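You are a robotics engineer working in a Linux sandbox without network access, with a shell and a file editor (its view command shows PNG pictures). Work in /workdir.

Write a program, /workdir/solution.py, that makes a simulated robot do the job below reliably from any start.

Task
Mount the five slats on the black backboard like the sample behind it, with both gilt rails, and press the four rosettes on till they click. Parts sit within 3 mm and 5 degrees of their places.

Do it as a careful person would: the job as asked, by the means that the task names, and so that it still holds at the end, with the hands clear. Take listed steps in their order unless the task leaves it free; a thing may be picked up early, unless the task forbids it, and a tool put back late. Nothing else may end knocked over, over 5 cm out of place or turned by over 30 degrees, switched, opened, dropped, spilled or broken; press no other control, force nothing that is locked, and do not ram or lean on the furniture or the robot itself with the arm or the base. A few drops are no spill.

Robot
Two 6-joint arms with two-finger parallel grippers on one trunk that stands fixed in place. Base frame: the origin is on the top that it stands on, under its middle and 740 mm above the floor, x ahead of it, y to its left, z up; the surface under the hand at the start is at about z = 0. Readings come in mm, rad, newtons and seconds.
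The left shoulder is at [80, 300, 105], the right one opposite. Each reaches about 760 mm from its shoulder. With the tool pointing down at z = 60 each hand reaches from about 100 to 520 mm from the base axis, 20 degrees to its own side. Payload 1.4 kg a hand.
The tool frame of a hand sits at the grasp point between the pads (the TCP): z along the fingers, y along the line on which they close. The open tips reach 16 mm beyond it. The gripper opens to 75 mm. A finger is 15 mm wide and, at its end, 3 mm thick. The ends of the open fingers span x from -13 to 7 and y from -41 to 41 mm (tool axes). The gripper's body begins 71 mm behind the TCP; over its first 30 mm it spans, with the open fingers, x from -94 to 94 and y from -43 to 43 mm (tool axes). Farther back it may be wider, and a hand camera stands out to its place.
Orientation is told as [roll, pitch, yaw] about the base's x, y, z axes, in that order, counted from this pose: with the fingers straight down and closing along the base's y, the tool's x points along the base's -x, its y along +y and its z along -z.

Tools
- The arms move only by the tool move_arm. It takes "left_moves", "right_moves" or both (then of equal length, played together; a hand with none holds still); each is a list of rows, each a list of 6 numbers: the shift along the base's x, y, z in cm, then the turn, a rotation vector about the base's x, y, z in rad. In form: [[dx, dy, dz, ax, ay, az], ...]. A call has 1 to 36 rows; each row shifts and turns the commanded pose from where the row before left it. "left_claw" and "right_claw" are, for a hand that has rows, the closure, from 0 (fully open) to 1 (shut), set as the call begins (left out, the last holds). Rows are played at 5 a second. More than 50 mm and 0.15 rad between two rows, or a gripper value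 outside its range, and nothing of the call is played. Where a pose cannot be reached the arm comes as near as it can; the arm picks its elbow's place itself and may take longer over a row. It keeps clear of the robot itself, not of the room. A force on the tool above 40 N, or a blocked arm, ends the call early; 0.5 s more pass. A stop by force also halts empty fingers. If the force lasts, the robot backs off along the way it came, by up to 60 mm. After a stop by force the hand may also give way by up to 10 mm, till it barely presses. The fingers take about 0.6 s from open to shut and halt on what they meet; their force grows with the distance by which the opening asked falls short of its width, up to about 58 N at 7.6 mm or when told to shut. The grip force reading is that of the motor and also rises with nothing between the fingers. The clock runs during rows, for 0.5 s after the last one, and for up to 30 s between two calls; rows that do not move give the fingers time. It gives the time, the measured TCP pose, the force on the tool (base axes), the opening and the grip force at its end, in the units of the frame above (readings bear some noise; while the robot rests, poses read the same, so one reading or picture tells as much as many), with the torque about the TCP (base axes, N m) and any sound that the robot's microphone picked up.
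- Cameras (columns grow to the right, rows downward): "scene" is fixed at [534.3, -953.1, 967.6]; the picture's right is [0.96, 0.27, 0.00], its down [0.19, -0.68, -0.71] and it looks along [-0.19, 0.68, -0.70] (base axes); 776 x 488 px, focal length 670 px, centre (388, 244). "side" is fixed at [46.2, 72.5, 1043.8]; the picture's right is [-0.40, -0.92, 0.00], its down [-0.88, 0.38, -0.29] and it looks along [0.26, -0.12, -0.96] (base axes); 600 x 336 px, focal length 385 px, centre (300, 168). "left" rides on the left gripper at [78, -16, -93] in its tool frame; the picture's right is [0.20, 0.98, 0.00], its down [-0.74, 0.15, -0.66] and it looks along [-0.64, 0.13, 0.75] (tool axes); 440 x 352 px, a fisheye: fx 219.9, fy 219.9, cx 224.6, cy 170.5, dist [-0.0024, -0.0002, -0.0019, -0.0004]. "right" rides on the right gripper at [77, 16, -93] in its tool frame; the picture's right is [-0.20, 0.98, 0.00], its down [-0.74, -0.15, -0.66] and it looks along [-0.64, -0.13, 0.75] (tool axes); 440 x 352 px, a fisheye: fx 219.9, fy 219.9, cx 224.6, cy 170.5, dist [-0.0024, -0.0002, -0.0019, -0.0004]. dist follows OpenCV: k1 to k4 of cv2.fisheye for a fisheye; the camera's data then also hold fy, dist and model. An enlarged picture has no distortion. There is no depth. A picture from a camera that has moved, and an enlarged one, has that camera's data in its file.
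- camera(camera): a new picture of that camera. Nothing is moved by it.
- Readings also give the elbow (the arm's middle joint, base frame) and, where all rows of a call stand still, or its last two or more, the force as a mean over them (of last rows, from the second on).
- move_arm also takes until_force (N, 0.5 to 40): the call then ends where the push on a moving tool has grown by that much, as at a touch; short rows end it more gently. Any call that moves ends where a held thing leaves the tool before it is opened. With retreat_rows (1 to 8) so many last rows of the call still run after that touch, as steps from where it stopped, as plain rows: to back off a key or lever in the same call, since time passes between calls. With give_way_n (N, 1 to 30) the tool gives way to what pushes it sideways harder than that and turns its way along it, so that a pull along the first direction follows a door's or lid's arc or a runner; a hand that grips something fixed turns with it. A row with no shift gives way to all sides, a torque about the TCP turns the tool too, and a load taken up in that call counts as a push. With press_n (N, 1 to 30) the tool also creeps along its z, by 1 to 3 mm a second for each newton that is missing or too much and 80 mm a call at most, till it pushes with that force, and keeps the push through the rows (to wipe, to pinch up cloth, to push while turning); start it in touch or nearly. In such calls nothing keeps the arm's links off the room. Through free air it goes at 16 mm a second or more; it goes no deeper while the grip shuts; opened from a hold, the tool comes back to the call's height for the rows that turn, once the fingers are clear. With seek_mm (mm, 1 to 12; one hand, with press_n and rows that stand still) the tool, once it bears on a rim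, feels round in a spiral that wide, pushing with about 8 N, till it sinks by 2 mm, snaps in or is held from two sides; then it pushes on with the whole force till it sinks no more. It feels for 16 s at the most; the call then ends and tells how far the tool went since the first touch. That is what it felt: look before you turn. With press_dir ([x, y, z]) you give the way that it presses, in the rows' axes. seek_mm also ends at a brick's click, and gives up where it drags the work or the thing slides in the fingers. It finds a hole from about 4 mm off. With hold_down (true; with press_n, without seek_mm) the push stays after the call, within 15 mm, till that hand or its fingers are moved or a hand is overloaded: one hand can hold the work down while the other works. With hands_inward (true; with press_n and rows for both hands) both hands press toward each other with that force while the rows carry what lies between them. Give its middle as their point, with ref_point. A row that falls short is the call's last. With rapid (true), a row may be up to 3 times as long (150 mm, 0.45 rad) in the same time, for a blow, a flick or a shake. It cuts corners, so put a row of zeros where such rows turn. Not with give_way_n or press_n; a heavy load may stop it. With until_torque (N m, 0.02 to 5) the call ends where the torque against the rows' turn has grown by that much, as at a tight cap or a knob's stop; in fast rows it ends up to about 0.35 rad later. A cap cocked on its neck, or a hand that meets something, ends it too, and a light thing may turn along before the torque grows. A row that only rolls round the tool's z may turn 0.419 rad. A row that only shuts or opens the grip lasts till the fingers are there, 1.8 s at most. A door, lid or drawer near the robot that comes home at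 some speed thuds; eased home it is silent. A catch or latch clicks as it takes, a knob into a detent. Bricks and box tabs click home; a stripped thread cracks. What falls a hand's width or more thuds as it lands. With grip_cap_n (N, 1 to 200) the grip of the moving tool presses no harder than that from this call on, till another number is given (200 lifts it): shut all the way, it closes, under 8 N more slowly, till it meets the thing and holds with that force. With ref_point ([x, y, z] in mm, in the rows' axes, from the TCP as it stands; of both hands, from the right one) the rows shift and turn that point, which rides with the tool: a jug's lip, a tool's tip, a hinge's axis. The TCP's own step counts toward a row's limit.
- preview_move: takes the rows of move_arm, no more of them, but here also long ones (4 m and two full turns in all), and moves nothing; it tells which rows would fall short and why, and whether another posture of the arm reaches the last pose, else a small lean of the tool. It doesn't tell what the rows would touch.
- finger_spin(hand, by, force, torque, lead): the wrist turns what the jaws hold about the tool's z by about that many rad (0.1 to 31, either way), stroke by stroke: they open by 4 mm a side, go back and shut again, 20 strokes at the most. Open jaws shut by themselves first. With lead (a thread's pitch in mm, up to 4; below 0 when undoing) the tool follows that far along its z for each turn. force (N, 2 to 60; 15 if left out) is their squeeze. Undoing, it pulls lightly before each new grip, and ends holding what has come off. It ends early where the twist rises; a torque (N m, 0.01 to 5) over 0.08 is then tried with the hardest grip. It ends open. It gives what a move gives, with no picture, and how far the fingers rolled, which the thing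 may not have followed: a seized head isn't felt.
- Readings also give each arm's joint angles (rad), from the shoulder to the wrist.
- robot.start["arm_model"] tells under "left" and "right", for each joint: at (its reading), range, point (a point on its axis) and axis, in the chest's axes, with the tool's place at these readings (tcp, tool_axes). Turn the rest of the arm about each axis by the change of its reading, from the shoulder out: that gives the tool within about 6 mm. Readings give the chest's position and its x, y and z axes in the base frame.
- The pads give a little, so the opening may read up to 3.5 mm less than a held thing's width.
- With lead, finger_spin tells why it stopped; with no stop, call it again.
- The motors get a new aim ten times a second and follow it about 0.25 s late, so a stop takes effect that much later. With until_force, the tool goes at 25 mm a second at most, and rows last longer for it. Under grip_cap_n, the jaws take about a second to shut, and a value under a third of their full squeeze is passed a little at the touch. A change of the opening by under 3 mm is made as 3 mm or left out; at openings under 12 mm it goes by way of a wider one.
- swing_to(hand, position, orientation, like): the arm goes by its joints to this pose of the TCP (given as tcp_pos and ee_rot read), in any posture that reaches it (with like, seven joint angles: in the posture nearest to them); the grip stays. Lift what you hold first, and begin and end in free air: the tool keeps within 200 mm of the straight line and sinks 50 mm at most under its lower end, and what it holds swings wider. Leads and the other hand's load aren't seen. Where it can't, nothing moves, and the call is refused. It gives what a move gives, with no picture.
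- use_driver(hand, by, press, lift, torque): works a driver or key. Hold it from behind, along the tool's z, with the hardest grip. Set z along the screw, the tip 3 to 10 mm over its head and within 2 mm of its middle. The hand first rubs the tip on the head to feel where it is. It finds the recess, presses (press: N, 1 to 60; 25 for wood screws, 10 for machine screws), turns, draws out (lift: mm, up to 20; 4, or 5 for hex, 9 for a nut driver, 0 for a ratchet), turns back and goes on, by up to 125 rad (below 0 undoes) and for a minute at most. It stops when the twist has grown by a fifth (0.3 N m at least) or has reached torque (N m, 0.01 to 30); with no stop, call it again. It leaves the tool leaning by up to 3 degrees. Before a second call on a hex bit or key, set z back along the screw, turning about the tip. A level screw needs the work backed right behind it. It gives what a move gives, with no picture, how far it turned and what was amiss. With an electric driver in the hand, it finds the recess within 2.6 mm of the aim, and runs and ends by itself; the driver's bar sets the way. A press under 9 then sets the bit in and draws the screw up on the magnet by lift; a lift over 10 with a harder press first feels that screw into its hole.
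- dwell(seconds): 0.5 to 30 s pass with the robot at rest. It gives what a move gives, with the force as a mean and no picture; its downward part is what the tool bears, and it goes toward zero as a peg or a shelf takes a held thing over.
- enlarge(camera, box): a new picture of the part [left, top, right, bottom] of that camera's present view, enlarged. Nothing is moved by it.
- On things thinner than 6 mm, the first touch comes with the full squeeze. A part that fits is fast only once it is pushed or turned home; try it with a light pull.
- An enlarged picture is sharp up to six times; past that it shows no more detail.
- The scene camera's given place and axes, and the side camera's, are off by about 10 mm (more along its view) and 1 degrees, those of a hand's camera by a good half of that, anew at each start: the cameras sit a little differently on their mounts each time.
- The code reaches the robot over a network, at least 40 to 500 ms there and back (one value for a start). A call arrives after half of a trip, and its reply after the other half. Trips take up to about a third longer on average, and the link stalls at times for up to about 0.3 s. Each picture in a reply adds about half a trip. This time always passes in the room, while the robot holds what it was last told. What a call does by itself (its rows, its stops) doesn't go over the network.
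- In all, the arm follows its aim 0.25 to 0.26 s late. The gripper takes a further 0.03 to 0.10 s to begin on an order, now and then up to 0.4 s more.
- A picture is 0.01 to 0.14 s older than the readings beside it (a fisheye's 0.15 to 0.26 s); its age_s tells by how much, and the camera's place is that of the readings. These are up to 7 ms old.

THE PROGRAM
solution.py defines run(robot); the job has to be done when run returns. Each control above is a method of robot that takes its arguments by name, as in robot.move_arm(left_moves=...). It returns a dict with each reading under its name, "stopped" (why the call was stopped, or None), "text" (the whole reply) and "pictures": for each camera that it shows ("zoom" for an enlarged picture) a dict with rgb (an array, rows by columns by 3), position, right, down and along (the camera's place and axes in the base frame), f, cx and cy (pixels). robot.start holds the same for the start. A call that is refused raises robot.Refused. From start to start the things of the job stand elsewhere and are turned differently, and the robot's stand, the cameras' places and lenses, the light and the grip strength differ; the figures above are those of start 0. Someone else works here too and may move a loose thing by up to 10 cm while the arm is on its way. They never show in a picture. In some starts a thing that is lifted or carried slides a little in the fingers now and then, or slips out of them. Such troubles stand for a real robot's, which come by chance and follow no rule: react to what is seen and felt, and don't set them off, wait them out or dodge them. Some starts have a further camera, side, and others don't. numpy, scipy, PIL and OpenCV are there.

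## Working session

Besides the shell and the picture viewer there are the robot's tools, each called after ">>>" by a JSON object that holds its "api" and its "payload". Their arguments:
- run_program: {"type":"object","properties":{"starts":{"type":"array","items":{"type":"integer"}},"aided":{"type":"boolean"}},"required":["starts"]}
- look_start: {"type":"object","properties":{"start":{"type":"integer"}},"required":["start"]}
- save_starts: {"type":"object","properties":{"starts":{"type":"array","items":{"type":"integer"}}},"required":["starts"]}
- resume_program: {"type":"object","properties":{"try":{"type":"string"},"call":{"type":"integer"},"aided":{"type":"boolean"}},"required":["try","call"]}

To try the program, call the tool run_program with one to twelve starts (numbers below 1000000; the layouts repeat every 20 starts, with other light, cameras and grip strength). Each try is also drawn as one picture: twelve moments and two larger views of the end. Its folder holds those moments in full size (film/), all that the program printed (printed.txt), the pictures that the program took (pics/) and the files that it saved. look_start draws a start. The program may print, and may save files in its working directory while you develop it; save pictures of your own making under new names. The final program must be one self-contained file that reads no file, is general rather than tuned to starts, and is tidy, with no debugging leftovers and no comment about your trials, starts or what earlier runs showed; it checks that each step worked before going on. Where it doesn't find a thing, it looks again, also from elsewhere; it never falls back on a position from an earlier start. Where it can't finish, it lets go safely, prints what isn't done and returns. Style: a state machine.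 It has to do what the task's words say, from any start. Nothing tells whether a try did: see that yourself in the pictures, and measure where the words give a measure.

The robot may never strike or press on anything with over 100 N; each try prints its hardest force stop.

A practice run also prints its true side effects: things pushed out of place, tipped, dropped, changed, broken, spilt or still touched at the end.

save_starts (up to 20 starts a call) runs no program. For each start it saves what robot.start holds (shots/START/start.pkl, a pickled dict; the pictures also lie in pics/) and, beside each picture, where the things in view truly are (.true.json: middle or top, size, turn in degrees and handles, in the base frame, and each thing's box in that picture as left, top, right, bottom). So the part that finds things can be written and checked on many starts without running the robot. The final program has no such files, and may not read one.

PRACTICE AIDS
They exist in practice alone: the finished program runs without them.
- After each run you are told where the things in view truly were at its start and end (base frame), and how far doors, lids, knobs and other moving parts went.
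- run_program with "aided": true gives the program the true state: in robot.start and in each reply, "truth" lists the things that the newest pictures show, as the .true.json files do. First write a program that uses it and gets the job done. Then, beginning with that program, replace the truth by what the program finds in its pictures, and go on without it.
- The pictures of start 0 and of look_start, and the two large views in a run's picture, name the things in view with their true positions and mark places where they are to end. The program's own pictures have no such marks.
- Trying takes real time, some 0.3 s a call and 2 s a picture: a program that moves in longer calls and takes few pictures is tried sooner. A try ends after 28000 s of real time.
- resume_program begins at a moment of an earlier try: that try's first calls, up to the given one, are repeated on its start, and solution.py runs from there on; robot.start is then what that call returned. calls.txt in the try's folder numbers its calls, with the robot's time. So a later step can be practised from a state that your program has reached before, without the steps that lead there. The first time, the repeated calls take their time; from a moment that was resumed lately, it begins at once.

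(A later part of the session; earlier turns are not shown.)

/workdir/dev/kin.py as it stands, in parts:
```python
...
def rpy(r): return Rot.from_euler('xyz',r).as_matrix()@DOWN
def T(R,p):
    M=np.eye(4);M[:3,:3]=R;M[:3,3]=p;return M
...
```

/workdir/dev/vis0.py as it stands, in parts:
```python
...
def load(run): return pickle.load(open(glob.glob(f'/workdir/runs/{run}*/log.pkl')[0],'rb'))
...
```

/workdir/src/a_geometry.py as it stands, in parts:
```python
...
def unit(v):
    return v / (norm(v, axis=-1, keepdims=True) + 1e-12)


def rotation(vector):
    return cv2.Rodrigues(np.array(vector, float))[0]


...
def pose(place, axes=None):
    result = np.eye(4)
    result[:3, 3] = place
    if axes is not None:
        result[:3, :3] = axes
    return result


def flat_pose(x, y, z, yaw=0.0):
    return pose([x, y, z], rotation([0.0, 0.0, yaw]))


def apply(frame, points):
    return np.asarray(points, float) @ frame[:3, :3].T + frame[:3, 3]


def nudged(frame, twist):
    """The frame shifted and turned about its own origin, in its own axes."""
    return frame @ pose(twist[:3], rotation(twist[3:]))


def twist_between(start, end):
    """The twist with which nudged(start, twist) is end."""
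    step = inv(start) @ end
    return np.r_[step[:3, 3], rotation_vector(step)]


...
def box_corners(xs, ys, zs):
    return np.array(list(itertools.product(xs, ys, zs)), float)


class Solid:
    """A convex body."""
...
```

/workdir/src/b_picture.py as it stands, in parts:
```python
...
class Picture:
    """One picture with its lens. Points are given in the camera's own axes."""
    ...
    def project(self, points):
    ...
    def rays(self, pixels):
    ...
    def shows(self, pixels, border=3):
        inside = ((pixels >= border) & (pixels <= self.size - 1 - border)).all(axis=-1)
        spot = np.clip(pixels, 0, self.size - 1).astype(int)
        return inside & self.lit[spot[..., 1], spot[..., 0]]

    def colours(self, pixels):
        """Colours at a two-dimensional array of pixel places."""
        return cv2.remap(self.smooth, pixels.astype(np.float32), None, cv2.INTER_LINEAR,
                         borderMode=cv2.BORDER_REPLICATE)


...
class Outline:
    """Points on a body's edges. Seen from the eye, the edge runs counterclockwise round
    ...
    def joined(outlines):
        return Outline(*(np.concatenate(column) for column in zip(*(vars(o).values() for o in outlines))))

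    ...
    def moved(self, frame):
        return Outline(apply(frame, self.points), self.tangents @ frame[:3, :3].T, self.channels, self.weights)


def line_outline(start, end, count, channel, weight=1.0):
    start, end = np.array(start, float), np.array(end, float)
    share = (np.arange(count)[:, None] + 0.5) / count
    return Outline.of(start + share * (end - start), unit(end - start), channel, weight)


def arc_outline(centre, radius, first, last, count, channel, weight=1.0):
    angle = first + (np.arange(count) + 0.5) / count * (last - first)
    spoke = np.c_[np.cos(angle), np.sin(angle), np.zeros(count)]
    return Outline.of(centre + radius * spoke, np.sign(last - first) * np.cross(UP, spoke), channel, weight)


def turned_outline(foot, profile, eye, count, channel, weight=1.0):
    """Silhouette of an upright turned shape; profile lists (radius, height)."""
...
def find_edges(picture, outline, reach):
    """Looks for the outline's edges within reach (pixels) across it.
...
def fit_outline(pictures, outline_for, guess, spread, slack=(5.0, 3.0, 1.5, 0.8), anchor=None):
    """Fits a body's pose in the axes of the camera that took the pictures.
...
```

```bash
cd /workdir; cat > src/c_models.py <<'E'


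# ----------------------------------------------------------------------------
# Shapes of the parts, the board and the hand
# ----------------------------------------------------------------------------

WARM = np.array([1.0, 0.0, -0.9])
BRIGHT = np.array([0.4, 0.4, 0.2])

THICKNESS = 12.0


class Slat:
    """Frame: on the painted face, midway between the holes, x toward the gilt head."""

    kind = "slat"
    width = 40.0
    height = THICKNESS
    holes = np.array([[-47.5, 0.0, 0.0], [47.5, 0.0, 0.0]])
    hole_radius = 3.7
    foot = -75.5
    hem = 52.0
    lengths = {"red": 186.0, "blue": 197.0, "purple": 206.0, "green": 197.0, "orange": 186.0}
    channels = {"red": (1.0, -1.3, 0.0), "blue": (-1.0, 0.0, 1.0), "purple": (1.0, -2.0, 1.0),
                "green": (-1.0, 1.5, -0.5), "orange": (1.0, -1.3, 0.0)}

    def __init__(self, colour):
        self.colour = colour
        self.name = f"{colour} slat"
        self.head = self.foot + self.lengths[colour]
        half, robe = self.width / 2, np.array(self.channels[colour])
        neck = self.head - half
        self.edges = Outline.joined([
            line_outline([self.foot + 2, -half, 0], [self.hem - 2, -half, 0], 26, robe, 0.5),
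            line_outline([self.hem - 2, half, 0], [self.foot + 2, half, 0], 26, robe, 0.5),
            line_outline([self.foot, half - 2, 0], [self.foot, 2 - half, 0], 10, robe, 0.7),
            line_outline([self.hem, 6, 0], [self.hem, half - 2, 0], 5, [0, -1, 0]),
            line_outline([self.hem, 2 - half, 0], [self.hem, -6, 0], 5, [0, -1, 0]),
            line_outline([self.hem + 3, -half, 0], [neck, -half, 0], 5, WARM, 0.3),
            line_outline([neck, half, 0], [self.hem + 3, half, 0], 5, WARM, 0.3),
            arc_outline([neck, 0, 0], half, -np.pi / 2, np.pi / 2, 14, WARM, 0.5),
            arc_outline(self.holes[0], self.hole_radius, 2 * np.pi, 0, 14, robe),
            arc_outline(self.holes[1], self.hole_radius, 1.8 * np.pi, 0.2 * np.pi, 12, robe)])
        crown = arc_outline([neck, 0, 0], half, -1.9, 1.9, 6, WARM).points
        face = np.vstack([crown, box_corners([self.foot, neck], [-half, half], [0])])
        self.solid = Solid(np.vstack([face, face - self.height * UP]))

    def outline(self, eye):
        return self.edges


class Rail:
    """Frame: on the top face, midway between the holes, x along the rail."""

    kind = "rail"
    name = "gilt rail"
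    width = 16.0
    length = 320.0
    height = THICKNESS
    holes = np.array([[-148.0, 0.0, 0.0], [148.0, 0.0, 0.0]])
    hole_radius = 3.7
    solid = Solid(box_corners([-length / 2, length / 2], [-width / 2, width / 2], [-height, 0]))

    def outline(self, eye):
        corners = np.array([[-1, -1, 0], [1, -1, 0], [1, 1, 0], [-1, 1, 0]]) * [self.length / 2, self.width / 2, 0]
        outlines = [arc_outline(hole, self.hole_radius, 2 * np.pi, 0, 14, WARM) for hole in self.holes]
        for start, end in zip(corners, np.roll(corners, -1, axis=0)):
            count = 40 if norm(end - start) > self.width else 5
            side_shows = np.cross(end - start, UP) @ (eye - start) > 0
            outlines.append(line_outline(start, end, count, WARM, 0.15 if side_shows else 0.5))
            if side_shows:
                outlines.append(line_outline(start - self.height * UP, end - self.height * UP, count, WARM, 0.15))
        return Outline.joined(outlines)


class Rosette:
    """Frame: at the middle of its crown, z up."""

    kind = "rosette"
    name = "rosette"
    width = 23.0
    height = 17.0
    holes = np.zeros((1, 3))
    profile = [(10.0, -17.0), (11.5, -14.0), (11.5, -8.0), (10.0, -5.0), (4.0, -1.0), (2.0, 0.0)]
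    solid = Solid([[r * np.cos(a), r * np.sin(a), z] for r, z in profile for a in np.arange(8) * np.pi / 4])

    def outline(self, eye):
        return turned_outline(np.zeros(3), self.profile, eye, 72, (1.0, -1.3, 0.0), 0.3)


class Backboard:
    """Frame: at the middle of its face, x toward the sample."""

    top = 20.0
    half_size = np.array([115.0, 165.0])
    rows = (-85.0, 10.0)
    columns = (108.0, 54.0, 0.0, -54.0, -108.0)
    post_columns = (148.0, -148.0)
    pin_height = 9.0
    post_height = 33.0
    pins = box_corners(rows, columns, [0.0])
    posts = box_corners(rows, post_columns, [0.0])

    @classmethod
    def pin_outline(cls, foot, eye):
        return turned_outline(foot, [(2.9, 0.0), (2.9, 6.5), (1.8, cls.pin_height)], eye, 14, WARM)

    @classmethod
    def post_outline(cls, foot, eye):
        return turned_outline(foot, [(2.9, THICKNESS), (2.9, 30.5), (1.8, cls.post_height)], eye, 10, WARM, 0.6)


class Gripper:
    """Shapes in the tool frame. A finger's sections are (z, far x, near x, thickness)."""

    tip = 16.0
    sections = [(16.0, -3.0, 7.0, 2.0), (14.0, -7.0, 7.0, 2.4), (-10.0, -30.0, 7.0, 6.6),
                (-47.0, -66.0, 7.0, 22.5), (-60.0, -90.0, 8.0, 23.0)]
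    body = Solid(box_corners([-94, 10], [-43, 43], [-101, -60]))

    @classmethod
    def outline(cls, opening):
        outlines = []
        for side in (1, -1):
            outer = [[near, side * (opening / 2 + thick), z] for z, _, near, thick in cls.sections[:4]]
            inner = [[far, side * opening / 2, z] for z, far, _, _ in cls.sections[:4]]
            for edge, turn in ((outer, side), (inner, -side)):
                for start, end in ((edge[1], edge[2]), (edge[2], edge[3])):
                    outlines.append(line_outline(*(start, end)[::turn], 12, -BRIGHT))
        return Outline.joined(outlines)
E
cat > tmp/f3.py <<'E'
import sys,pickle;sys.path.insert(0,'dev')
from vis0 import load
from kin import rpy
for f in ('a_geometry','b_picture','c_models'): exec(open(f'src/{f}.py').read())
np.set_printoptions(precision=1,suppress=True,linewidth=200)
def draw(p,o,sc=2,box=None):
    im=cv2.resize(p.rgb.astype('u1'),None,fx=sc,fy=sc,interpolation=cv2.INTER_CUBIC)
    for u in p.project(o.points): cv2.circle(im,tuple(np.round(((u+.5)*sc-.5)*8).astype(int)),6,(0,255,0),-1,cv2.LINE_AA,3)
    return im if box is None else im[box[1]*sc:box[3]*sc,box[0]*sc:box[2]*sc]
if __name__=='__main__':
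  ims=[]
  for h in ('left','right'):
    A=[]
    for s in range(20):
        d=pickle.load(open(f'shots/{s}/start.pkl','rb'));p=Picture(d['pictures'][h]);X=inv(pose(d[h+'_tcp_pos'],rpy(d[h+'_ee_rot'])))@p.told_pose
        o=Gripper.outline(75.);G=inv(X)
        q=apply(G,o.points);px=p.project(q);al=unit(p.project(q+.05*o.tangents@G[:3,:3].T)-px);N=np.c_[-al[:,1],al[:,0]]
        g=np.arange(-12,12.1,1.5);S=box_corners(g,g,g);U=p.project(apply(G,o.points[None]+S[:,None]))
        sc=np.tanh((p.colours(U+1.5*N)-p.colours(U-1.5*N))@BRIGHT/8).mean(1);b=S[sc.argmax()]
        f=fit_outline([p],lambda P:o,G@pose(b),[20,20,20,.01,.01,.01],slack=(2,1,.8),anchor=G)
        t=twist_between(G,f.pose);A.append(t*[1,1,1,57,57,57]);print(h,s,b,sc.max().round(2),A[-1],round(f.support,2))
        if s<4: ims.append(draw(p,o.moved(f.pose),2,(100,110,320,240)))
    print(np.median(A,0),np.mean(A,0),np.std(A,0))
  cv2.imwrite('tmp/a.png',np.vstack([np.hstack(ims[:4]),np.hstack(ims[4:])])[...,::-1])
E
python3 tmp/f3.py | awk 'NR%21<7'
```

```text
left 0 [  3.   10.5 -10.5] 0.12 [  2.7  10.2 -10.2   0.1  -0.   -0.1] 0.1
left 1 [12.  -7.5 12. ] 0.12 [12.1 -7.  12.4 -0.1 -0.2  0.1] 0.09
left 2 [12.  -7.5 10.5] 0.08 [12.  -7.3 11.   0.   0.  -0. ] 0.09
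left 3 [-10.5  10.5  -6. ] 0.13 [-10.   10.8  -5.9   0.2  -0.1  -0.2] 0.1
left 4 [  6.  12. -12.] 0.17 [  6.1  12.  -12.6  -0.    0.    0. ] 0.1
left 5 [ 12.  -10.5   9. ] 0.13 [ 12.4 -10.3   9.7   0.1   0.   -0.1] 0.11
[ 6.5  6.8  3.7  0.  -0.  -0. ] [ 5.7  1.1  2.   0.  -0.  -0. ] [ 6.1 10.4  9.2  0.1  0.1  0.1]
right 0 [  1.5 -12.  -12. ] 0.17 [  0.7 -13.5 -11.2  -0.1   0.    0. ] 0.12
right 1 [ 9.  -7.5  6. ] 0.15 [ 8.  -7.3  6.6 -0.2  0.   0.1] 0.15
right 2 [ 6.  10.5 12. ] 0.12 [ 5.3 10.2 14.5  0.   0.1 -0. ] 0.15
right 3 [  9.   10.5 -12. ] 0.12 [ 8.6 10.6 -9.7 -0.   0.  -0. ] 0.14
right 4 [9.  0.  1.5] 0.12 [ 8.8 -0.1 -1.5  0.2 -0.1 -0.1] 0.25
right 5 [  7.5 -12.  -12. ] 0.14 [  7.5 -11.7 -10.4   0.1   0.1  -0.1] 0.08
[ 8.3 -7.1 -7.2 -0.   0.   0. ] [ 6.9 -4.6 -4.3 -0.   0.   0. ] [4.2 8.8 7.8 0.1 0.  0. ]
```

View /workdir/tmp/a.png

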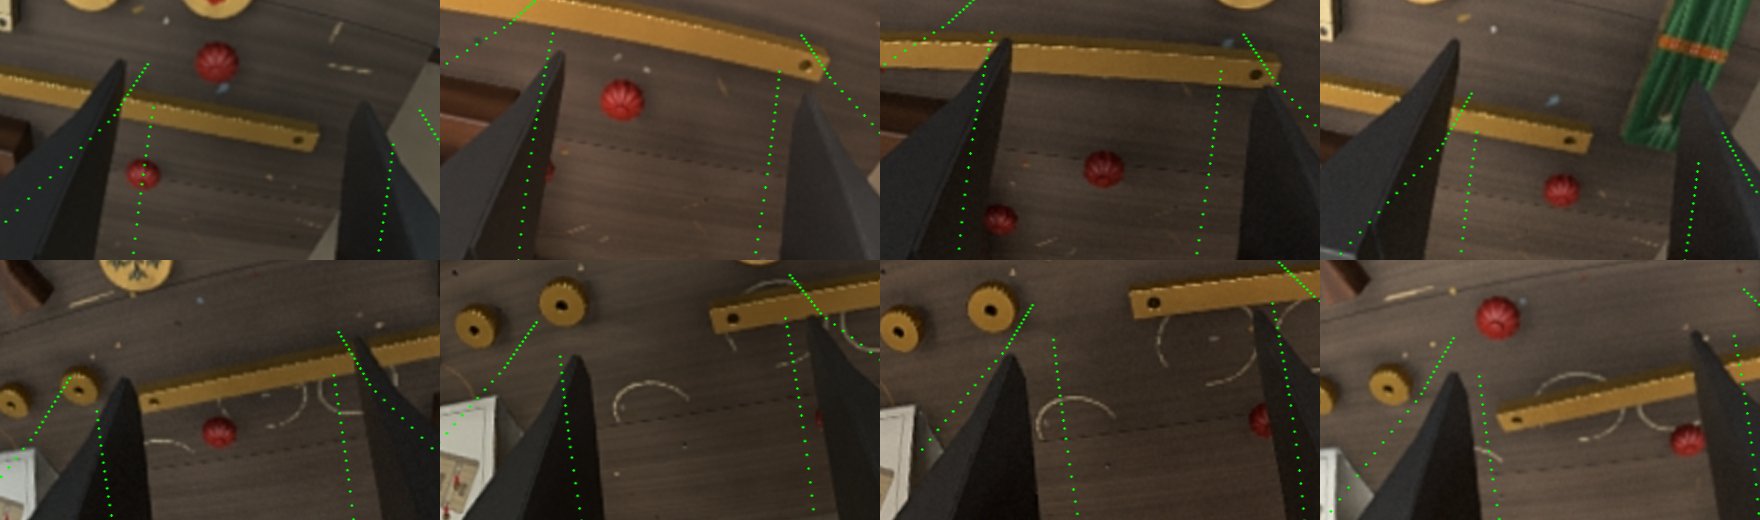

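```bash
cd /workdir; sed -i 's/for edge, turn in ((outer, side), (inner, -side)):/for edge, turn in ((outer, -side), (inner, side)):/' src/c_models.py; python3 tmp/f3.py | awk 'NR%21<5'
```

```text
left 0 [-4.5 -1.5 -6. ] 0.75 [-4.6 -1.3 -3.4 -0.3 -0.1  0.1] 0.66
left 1 [-1.5  0.  -3. ] 0.61 [-0.6 -0.4 -2.6 -0.2  0.2  0.1] 0.57
left 2 [ 6.   1.5 -9. ] 0.65 [ 5.4  1.9 -7.1  0.   0.2  0. ] 0.68
left 3 [1.5 1.5 0. ] 0.79 [ 1.1  1.5  0.8 -0.4  0.3  0.2] 0.7
[-2.8 -0.7 -2.6  0.   0.1 -0. ] [-2.  -1.2 -1.7 -0.   0.1  0. ] [2.8 3.1 5.6 0.2 0.2 0.1]
right 0 [-10.5  -4.5  -3. ] 0.82 [-11.5  -4.6  -1.6   0.2  -0.   -0. ] 0.67
right 1 [-4.5  0.  -1.5] 0.78 [-6.  -0.2  0.8  0.   0.1 -0. ] 0.61
right 2 [ 0.   1.5 -7.5] 0.71 [-1.2  1.1 -4.9  0.  -0.1 -0. ] 0.59
right 3 [-7.5  0.  -7.5] 0.81 [-8.5  0.1 -5.9  0.3  0.2 -0.1] 0.65
[-1.   0.5 -6.   0.   0.1 -0. ] [-1.6  0.2 -5.5  0.1  0.1 -0. ] [5.2 3.4 5.7 0.2 0.1 0.1]
```

View /workdir/tmp/a.png

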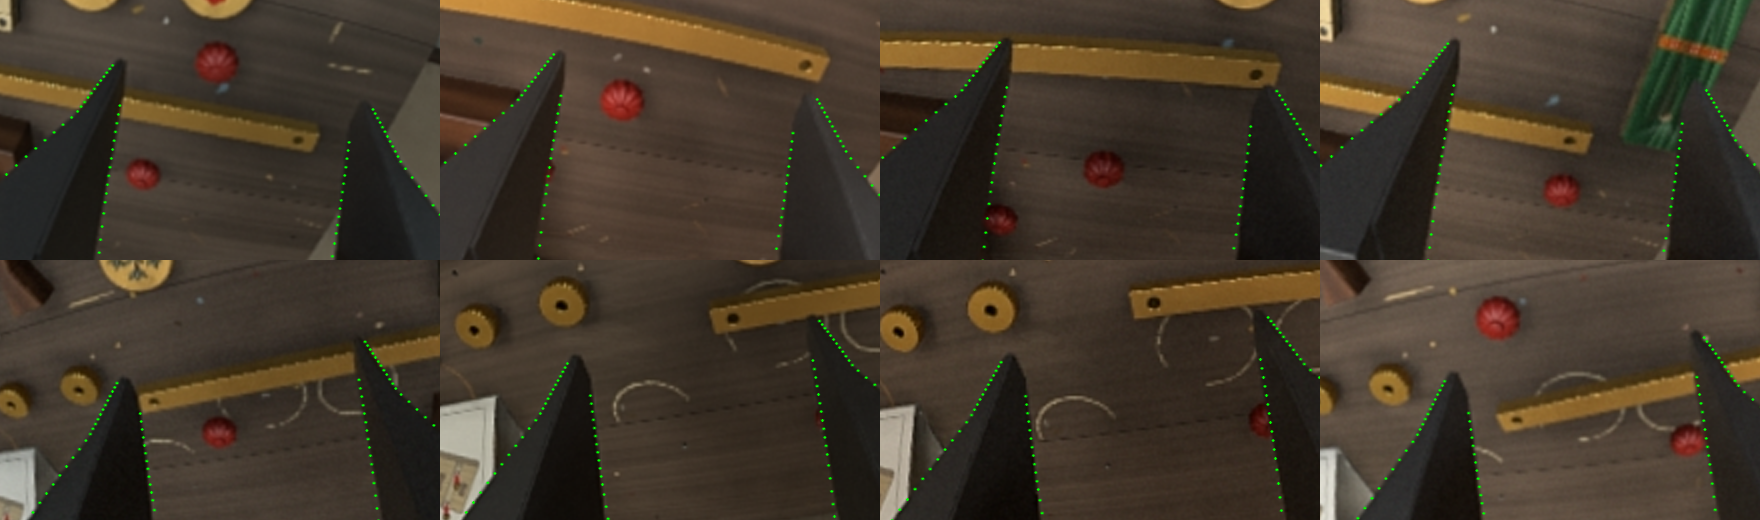

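```bash
cd /workdir; cat > dev/shape.py <<'E'
import sys,pickle,glob;sys.path.insert(0,'/workdir/dev')
from vis0 import load
from kin import rpy
for f in ('a_geometry','b_picture','c_models'): exec(open(f'/workdir/src/{f}.py').read())
np.set_printoptions(precision=2,suppress=True,linewidth=200)
def draw(p,o,sc=2,box=None,gain=1):
    im=cv2.resize(np.clip(p.rgb*gain,0,255).astype('u1'),None,fx=sc,fy=sc,interpolation=cv2.INTER_CUBIC)
    for u in p.project(o.points):
        if np.abs(u).max()<3000: cv2.circle(im,tuple(np.round(((u+.5)*sc-.5)*8).astype(int)),6,(0,255,0),-1,cv2.LINE_AA,3)
    return im if box is None else im[box[1]*sc:box[3]*sc,box[0]*sc:box[2]*sc]
def calibrate(groups,g,sg,slacks=(2,1.5,1,1,.7,.5)):
    """groups: dict(pose, spread, views=[(picture, fn(g,pose)->Outline)])"""
    g=np.array(g,float);g0=g.copy();K=len(g);sg=np.array(sg,float)
    for G in groups: G.setdefault('anchor',G['pose'])
    for sl in slacks:
        H=np.zeros((K+6*len(groups),)*2);b=np.zeros(len(H));H[:K,:K]=np.diag(sg**-2);b[:K]=(g0-g)/sg**2;A=[]
        for i,G in enumerate(groups):
            s=slice(K+6*i,K+6*i+6);P=G['pose'];pr=np.diag(np.array(G['spread'],float)**-2);H[s,s]+=pr;b[s]+=pr@twist_between(P,G['anchor'])
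            for p,fn in G['views']:
                o=fn(g,P);pl=o.moved(P);reach=np.clip(sl*p.focal[0]/np.median(norm(pl.points,axis=1)),2,30)
                N,E,ok,_=find_edges(p,pl,reach);f=lambda g,Q:((p.project(apply(Q,fn(g,P).points))-E)*N).sum(1)[ok]
                r=f(g,P);J=np.zeros((len(r),len(H)));A.append(r)
                for k in range(K): J[:,k]=(f(g+1e-3*np.eye(K)[k],P)-r)/1e-3
                for k in range(6): J[:,K+6*i+k]=(((p.project(apply(nudged(P,1e-5*np.eye(6)[k]),o.points))-E)*N).sum(1)[ok]-r)/1e-5
                w=o.weights[ok]/(1+(r/max(.6,.3*reach))**2)**2*(.15 if p.fisheye is not None else 1);H+=J.T@(w[:,None]*J);b-=J.T@(w*r)
        x=np.linalg.solve(H,b);g+=x[:K]
        for i,G in enumerate(groups): G['pose']=nudged(G['pose'],x[K+6*i:K+6*i+6])
    print(g,'+-',np.sqrt(np.diag(inv(H))[:K]),'res',np.median(np.abs(np.concatenate(A))));return g
E
cat > tmp/f4.py <<'E'
exec(open('dev/shape.py').read())
def fing(g,w):
    t0,t1,t2,t3,zk,xf0,zf1,xf1,xf2,yi,yi2,xn=g
    outer=[(7,t0,16),(7,t1,3),(7,t2,zk),(xn,t3,-45)];inner=[(7,yi,16),(xf0,yi,16),(xf1,yi,zf1),(xf2,yi2,-30)]
    O=[]
    for s in (1,-1):
        m=lambda v:[v[0],s*(w/2+v[1]),v[2]]
        pts=[m(v) for v in inner[::-1]+outer][::-s]
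        for a,b,n in zip(pts[:-1],pts[1:],[20,3,3,1,5,6,14][::-s]): O.append(line_outline(a,b,n,-BRIGHT))
    return Outline.joined(O)
g=[2,4,6.6,21.5,-10,-3,13,-8,-50,0,0,7]
L=load('005');groups=[]
def coarse(p,G,w):
    o=fing(g,w);q=apply(G,o.points);px=p.project(q);al=unit(p.project(q+.05*o.tangents@G[:3,:3].T)-px);N=np.c_[-al[:,1],al[:,0]]
    a=np.arange(-15,15.1,1.5);S=box_corners(a,a,a);U=p.project(apply(G,o.points[None]+S[:,None]))
    sc=np.tanh((p.colours(U+1.5*N)-p.colours(U-1.5*N))@BRIGHT/8).mean(1);return G@pose(S[sc.argmax()])
for h,ids in (('left',(73,76,79)),('right',(156,159,162))):
    r=L[ids[0]-2][2];p=Picture(L[ids[0]-1][2]['pictures'][h]);G=inv(p.told_pose)@pose(r[h+'_tcp_pos'],rpy(r[h+'_ee_rot']))
    groups.append(dict(pose=coarse(p,G,75),anchor=G,spread=[6,6,6,.008,.008,.008],views=[(Picture(list(L[j][2]['pictures'].values())[0]),(lambda g,P,w=L[i-2][2][h+'_width']:fing(g,w))) for i in ids for j in (i-1,i)]))
for h in ('left','right'):
    for s in range(20):
        d=pickle.load(open(f'shots/{s}/start.pkl','rb'));p=Picture(d['pictures'][h]);G=inv(p.told_pose)@pose(d[h+'_tcp_pos'],rpy(d[h+'_ee_rot']))
        groups.append(dict(pose=coarse(p,G,75),anchor=G,spread=[6,6,6,.008,.008,.008],views=[(p,lambda g,P:fing(g,75))]))
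g=calibrate(groups,g,[1,1,1,3,3,2,2,2,4,.3,1,2],(2,2,1.5,1,1,.7,.7,.5,.5))
A=np.array([twist_between(G['anchor'],G['pose'])*[1,1,1,57,57,57] for G in groups]);print(A[:2],A[2:22].mean(0),A[22:].mean(0),A[2:].std(0),np.abs(A).max(0))
ims=[draw(G['views'][j][0],G['views'][j][1](g,0).moved(G['pose']),2,(40,60,440,280),1.5) for G in groups[:2] for j in (1,3)]
cv2.imwrite('tmp/a.png',np.vstack([np.hstack(ims[:2]),np.hstack(ims[2:])])[...,::-1])
E
time python3 tmp/f4.py
```

```text
[  2.72   5.07   7.57  21.9  -10.91  -2.82  10.05 -10.51 -45.57  -0.09   1.89   6.96] +- [0.11 0.09 0.15 0.28 0.44 0.9  1.13 0.86 0.61 0.07 0.11 0.32] res 0.17577946281446852
[[ -5.32   0.75   6.45  -0.09   0.27   0.15]
 [  1.73  -0.51 -11.72   1.01  -0.29  -0.03]] [-3.3  -0.99  0.39  0.02 -0.01  0.  ] [-2.73  0.25 -3.17  0.03  0.   -0.01] [3.9  2.93 5.35 0.09 0.03 0.05] [12.59  9.76 13.12  1.01  0.29  0.15]
real	0m7.612s
user	0m9.739s
sys	0m0.747s
```

View /workdir/tmp/a.png

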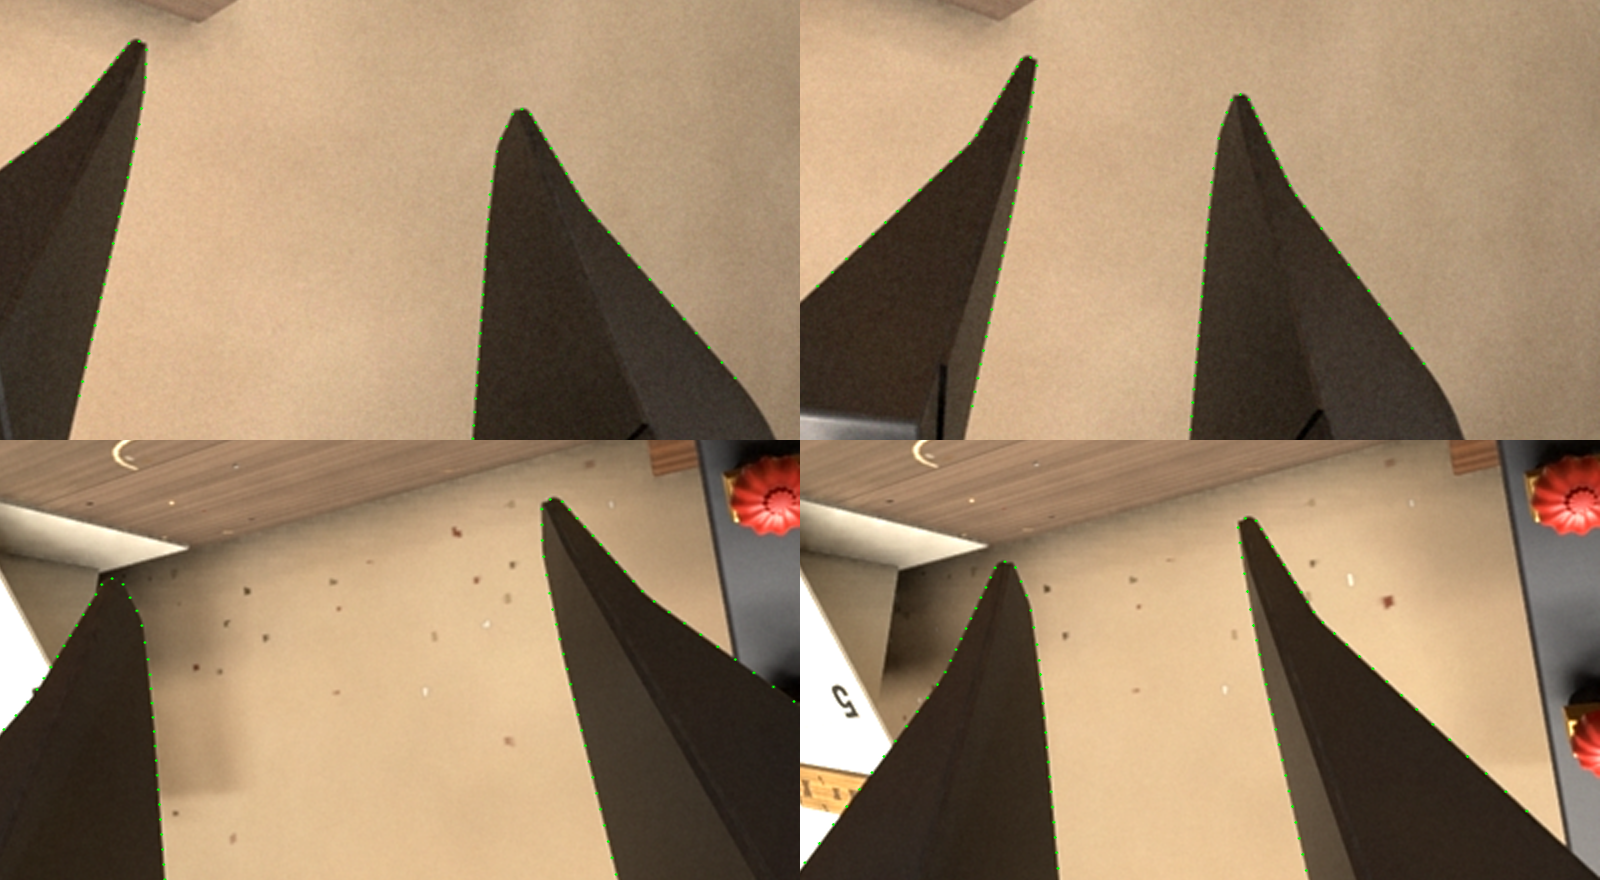

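```bash
cd /workdir; cat > tmp/f5.py <<'E'
exec(open('dev/shape.py').read())
import json
L=load('004');pic=lambda i:Picture(list(L[i][2]['pictures'].values())[0])
def fromfile(f): d=json.load(open(f+'.json'));d['rgb']=cv2.imread(f+'.png')[...,::-1];return Picture(d)
def slat(c):
    def fn(g,P):
        Slat.foot,Slat.hem,Slat.hole_radius=g[:3];Slat.width=40+g[3];Slat.lengths=dict(blue=197+g[4],purple=206+g[5],red=186+g[6]);return Slat(c).edges
    return fn
def coarse(p,o,W,r=16,yaws=np.radians(np.arange(-6,7,1.5)),zs=(0,)):
    best=(-9,)
    for yw in yaws:
        G=inv(p.told_pose)@W@flat_pose(0,0,0,yw);q=apply(G,o.points);px=p.project(q);al=unit(p.project(q+.05*o.tangents@G[:3,:3].T)-px);N=np.c_[-al[:,1],al[:,0]]
        a=np.arange(-r,r+.1,1.5);S=box_corners(a,a,zs);U=p.project(apply(G,o.points[None]+S[:,None]));k=1.5*max(1,p.focal[0]/np.median(q[:,2]))
        sc=(np.tanh(((p.colours(U-k*N)-p.colours(U+k*N))*o.channels).sum(-1)/20)*p.shows(U)).mean(1)
        if sc.max()>best[0]: best=(sc.max(),G@pose(S[sc.argmax()]))
    return best[1]
g=[-75.5,52,3.7,0,0,0,0];groups=[]
def W(x,y,yaw,Ln): return flat_pose(x,y,12,np.radians(yaw+90))@pose([75.5-Ln/2,0,0])
P=coarse(pic(18),slat('blue')(g,0),W(322,302,-93,197),zs=(-8,-4,0,4,8));P=fit_outline([pic(18)],lambda P:slat('blue')(g,0),P,[10]*3+[.1]*3).pose
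groups.append(dict(pose=P,spread=[10]*3+[.05]*3,views=[(pic(i),slat('blue')) for i in (18,19,20,21)]))
p=fromfile('runs/002_start10/pics/003_zoom')
for c,w in (('purple',W(257,-139,-87,206)),('red',W(310,-219,-97,186))):
    P=coarse(p,slat(c)(g,0),w,24);groups.append(dict(pose=P,spread=[10]*3+[.02]*3,views=[(p,slat(c))]))
g=calibrate(groups,g,[5,3,.5,.5,1,1,1],(4,3,2,2,1.5,1,.7,.5))
ims=[draw(p,fn(g,0).moved(groups[0]['pose']),1) for p,fn in groups[0]['views'][1:]]
def rail(g,P):
    Rail.hole_radius=g[0];Rail.length=320+2*g[1];Rail.width=16+g[2];o=Rail().outline(inv(P)[:3,3]);return o
R=[]
for a,b in ((31,33),(27,29)):
    w=flat_pose(501,322,12,np.radians(-94));p=pic(b);G=inv(p.told_pose)@w@pose([-148,0,0]);sh=lambda g,P:rail(g,P@pose([148,0,0])).moved(pose([148,0,0]))
    R.append(dict(pose=coarse(p,sh([3.7,0,0],G),w@pose([-148,0,0]),20),spread=[10]*3+[.03]*3,views=[(p,sh)]))
g=calibrate(R,[3.7,0,0],[.5,2,.01],(3,2,2,1.5,1,.7,.5))
ims+=[draw(G['views'][0][0],sh(g,G['pose']).moved(G['pose']),1) for G in R[:1]]
for i in (24,28,32):
    p=pic(i);m=(p.smooth[...,0]>1.9*p.smooth[...,1]).astype('u1');n,l,s,c=cv2.connectedComponentsWithStats(m);c=c[1+s[1:,4].argmax()]
    d=p.told_pose[:3,:3]@p.rays([c])[0];x=p.told_pose[:3,3]+d*(8-p.told_pose[2,3])/d[2];G=inv(p.told_pose)@pose(x+[0,0,9])
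    f=fit_outline([p],lambda P:Rosette().outline(inv(P)[:3,3]),G,[10]*3+[.02]*3);print((p.told_pose@f.pose)[:3,3],f.support,inv(f.pose)[:3,3])
    c=c.astype(int);ims.append(cv2.resize(draw(p,Rosette().outline(inv(f.pose)[:3,3]).moved(f.pose),2,(max(0,c[0]-110),max(0,c[1]-110),max(0,c[0]-110)+220,max(0,c[1]-110)+220),1.4),(440,440)))
ims.append(ims[-1]*0)
cv2.imwrite('tmp/a.png',np.vstack([np.hstack(ims[:4]),np.hstack(ims[4:8])])[...,::-1])
E
time python3 tmp/f5.py
```

```text
[-72.54  52.59   3.56  -0.18  -0.24  -0.29  -0.5 ] +- [0.13 0.13 0.04 0.12 0.6  0.55 0.52] res 0.20859713439980063
[3.72 0.11 0.  ] +- [0.08 0.29 0.01] res 0.34603894281941405
[453.16 431.71  20.99] 0.5131578947368421 [-88.07 -24.17 133.11]
[452.41 433.37  27.68] 0.6710526315789473 [-158.58  -26.6    92.15]
[458.96 429.55  22.67] 0.4473684210526316 [  6.67  70.34 132.68]
real	0m1.658s
user	0m1.767s
sys	0m0.117s
```

View /workdir/tmp/a.png

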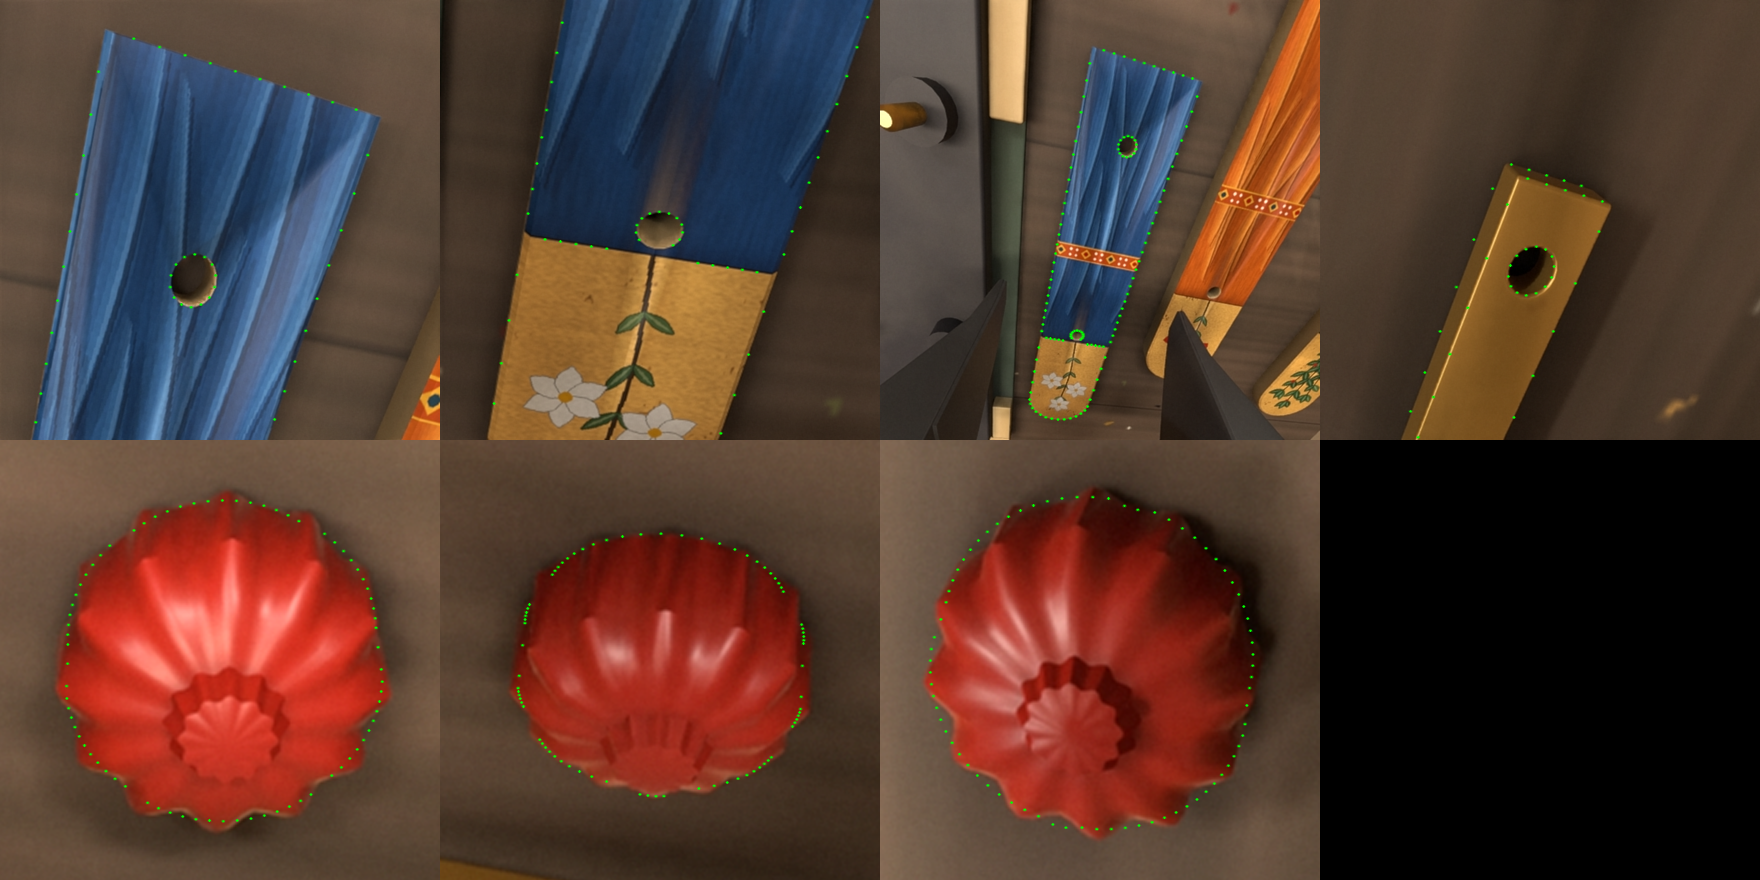

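```bash
cd /workdir; cat > tmp/s1.py <<'E'
exec(open('dev/shape.py').read())
import json
from scipy.optimize import least_squares
def fromfile(f): d=json.load(open(f+'.json'));d['rgb']=cv2.imread(f+'.png')[...,::-1];return Picture(d)
p=fromfile('runs/002_start10/pics/002_zoom');B=pose([329,88,20])
def bo(P):
    eye=inv(P)[:3,3];return Outline.joined([Backboard.pin_outline(f,eye) for f in Backboard.pins]+[Backboard.post_outline(f,eye) for f in Backboard.posts])
pins=np.array([(984,179),(1076,194),(1170,210),(1267,227),(1365,243),(933,320),(1033,339),(1135,358),(1239,378),(1346,397),(910,139),(1447,229),(852,281),(1434,388)])-[776,0]
P3=np.array([[x,y,9] for x in (10,-85) for y in Backboard.columns]+[[x,y,33] for x in (10,-85) for y in (148,-148)])
G=inv(p.told_pose)@B;G=nudged(G,least_squares(lambda x:(p.project(apply(nudged(G,x),P3))-pins).ravel(),np.zeros(6)).x)
f=fit_outline([p],bo,G,[10]*3+[.05]*3,slack=(2,1,.8,.5));print(f.support);C=inv(f.pose)
def hit(p,uv,z): d=p.rays(uv)@C[:3,:3].T;return C[:3,3]+d*((z-C[2,3])/d[:,2])[:,None]
print('board corners',hit(p,np.array([(940,47),(1478,131),(812,368)])-[776,0],0))
print('bracket',hit(p,np.array([(926,34),(999,46),(906,93),(1499,123),(1419,113),(1495,184),(779,386),(868,402),(808,315)])-[776,0],-2))
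p=fromfile('runs/002_start10/pics/001_zoom')
uv=np.array([(178,24),(641,70),(572,387),(164,330)]);Q=np.array([[115,165,0],[115,-165,0],[-115,-165,0],[-115,165,0.]])
S=lambda x:pose([x[0],x[1],x[2]],rotation([0,0,x[4]])@rotation([0,-x[3],0]))
r=least_squares(lambda x:(p.project(apply(inv(C)@S(x),Q))-uv).ravel(),[320,0,120,1,0]);print(r.x,np.degrees(r.x[3:]),r.fun,apply(S(r.x),Q))
print('base bottom',hit(p,[(585,460),(139,397)],-20))
for z in (5,10,15): print(z,hit(p,[(590,431),(137,366),(597,296)],z))
# side views
ims=[]
for s,b in ((0,(480,110,650,380)),(9,(500,120,670,390)),(2,(440,120,610,390)),(12,(450,100,700,400))):
    ims.append(cv2.resize(pickle.load(open(f'shots/{s}/start.pkl','rb'))['pictures']['scene']['rgb'][b[1]:b[3],b[0]:b[2]],(400,620),interpolation=cv2.INTER_CUBIC))
cv2.imwrite('tmp/a.png',np.clip(np.hstack(ims)[...,::-1]*1.5,0,255).astype('u1'))
E
python3 tmp/s1.py
```

```text
0.9850746268656716
board corners [[ 107.35  164.7     0.  ]
 [ 108.03 -165.19    0.  ]
 [-120.86  161.77    0.  ]]
bracket [[ 117.89  177.44   -2.  ]
 [ 117.43  129.74   -2.  ]
 [  68.66  174.27   -2.  ]
 [ 118.48 -177.34   -2.  ]
 [ 116.5  -130.39   -2.  ]
 [  72.35 -176.93   -2.  ]
 [-133.15  175.33   -2.  ]
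 [-132.34  127.78   -2.  ]
 [ -90.42  176.03   -2.  ]]
[296.11   0.63 122.61   1.14  -0.  ] [65.08 -0.17] [-0.4  -0.87 -1.04  0.05  0.62  0.73  1.05  0.15] [[ 345.07  165.48  226.9 ]
 [ 344.07 -164.52  226.9 ]
 [ 247.16 -164.23   18.32]
 [ 248.15  165.77   18.32]]
base bottom [[ 209.03 -183.    -20.  ]
 [ 205.71  179.38  -20.  ]]
5 [[ 215.95 -181.39    5.  ]
 [ 215.59  181.37    5.  ]
 [ 382.64 -181.85    5.  ]]
10 [[ 210.73 -180.51   10.  ]
 [ 210.37  179.25   10.  ]
 [ 376.05 -180.97   10.  ]]
15 [[ 205.51 -179.63   15.  ]
 [ 205.16  177.13   15.  ]
 [ 369.46 -180.09   15.  ]]
```

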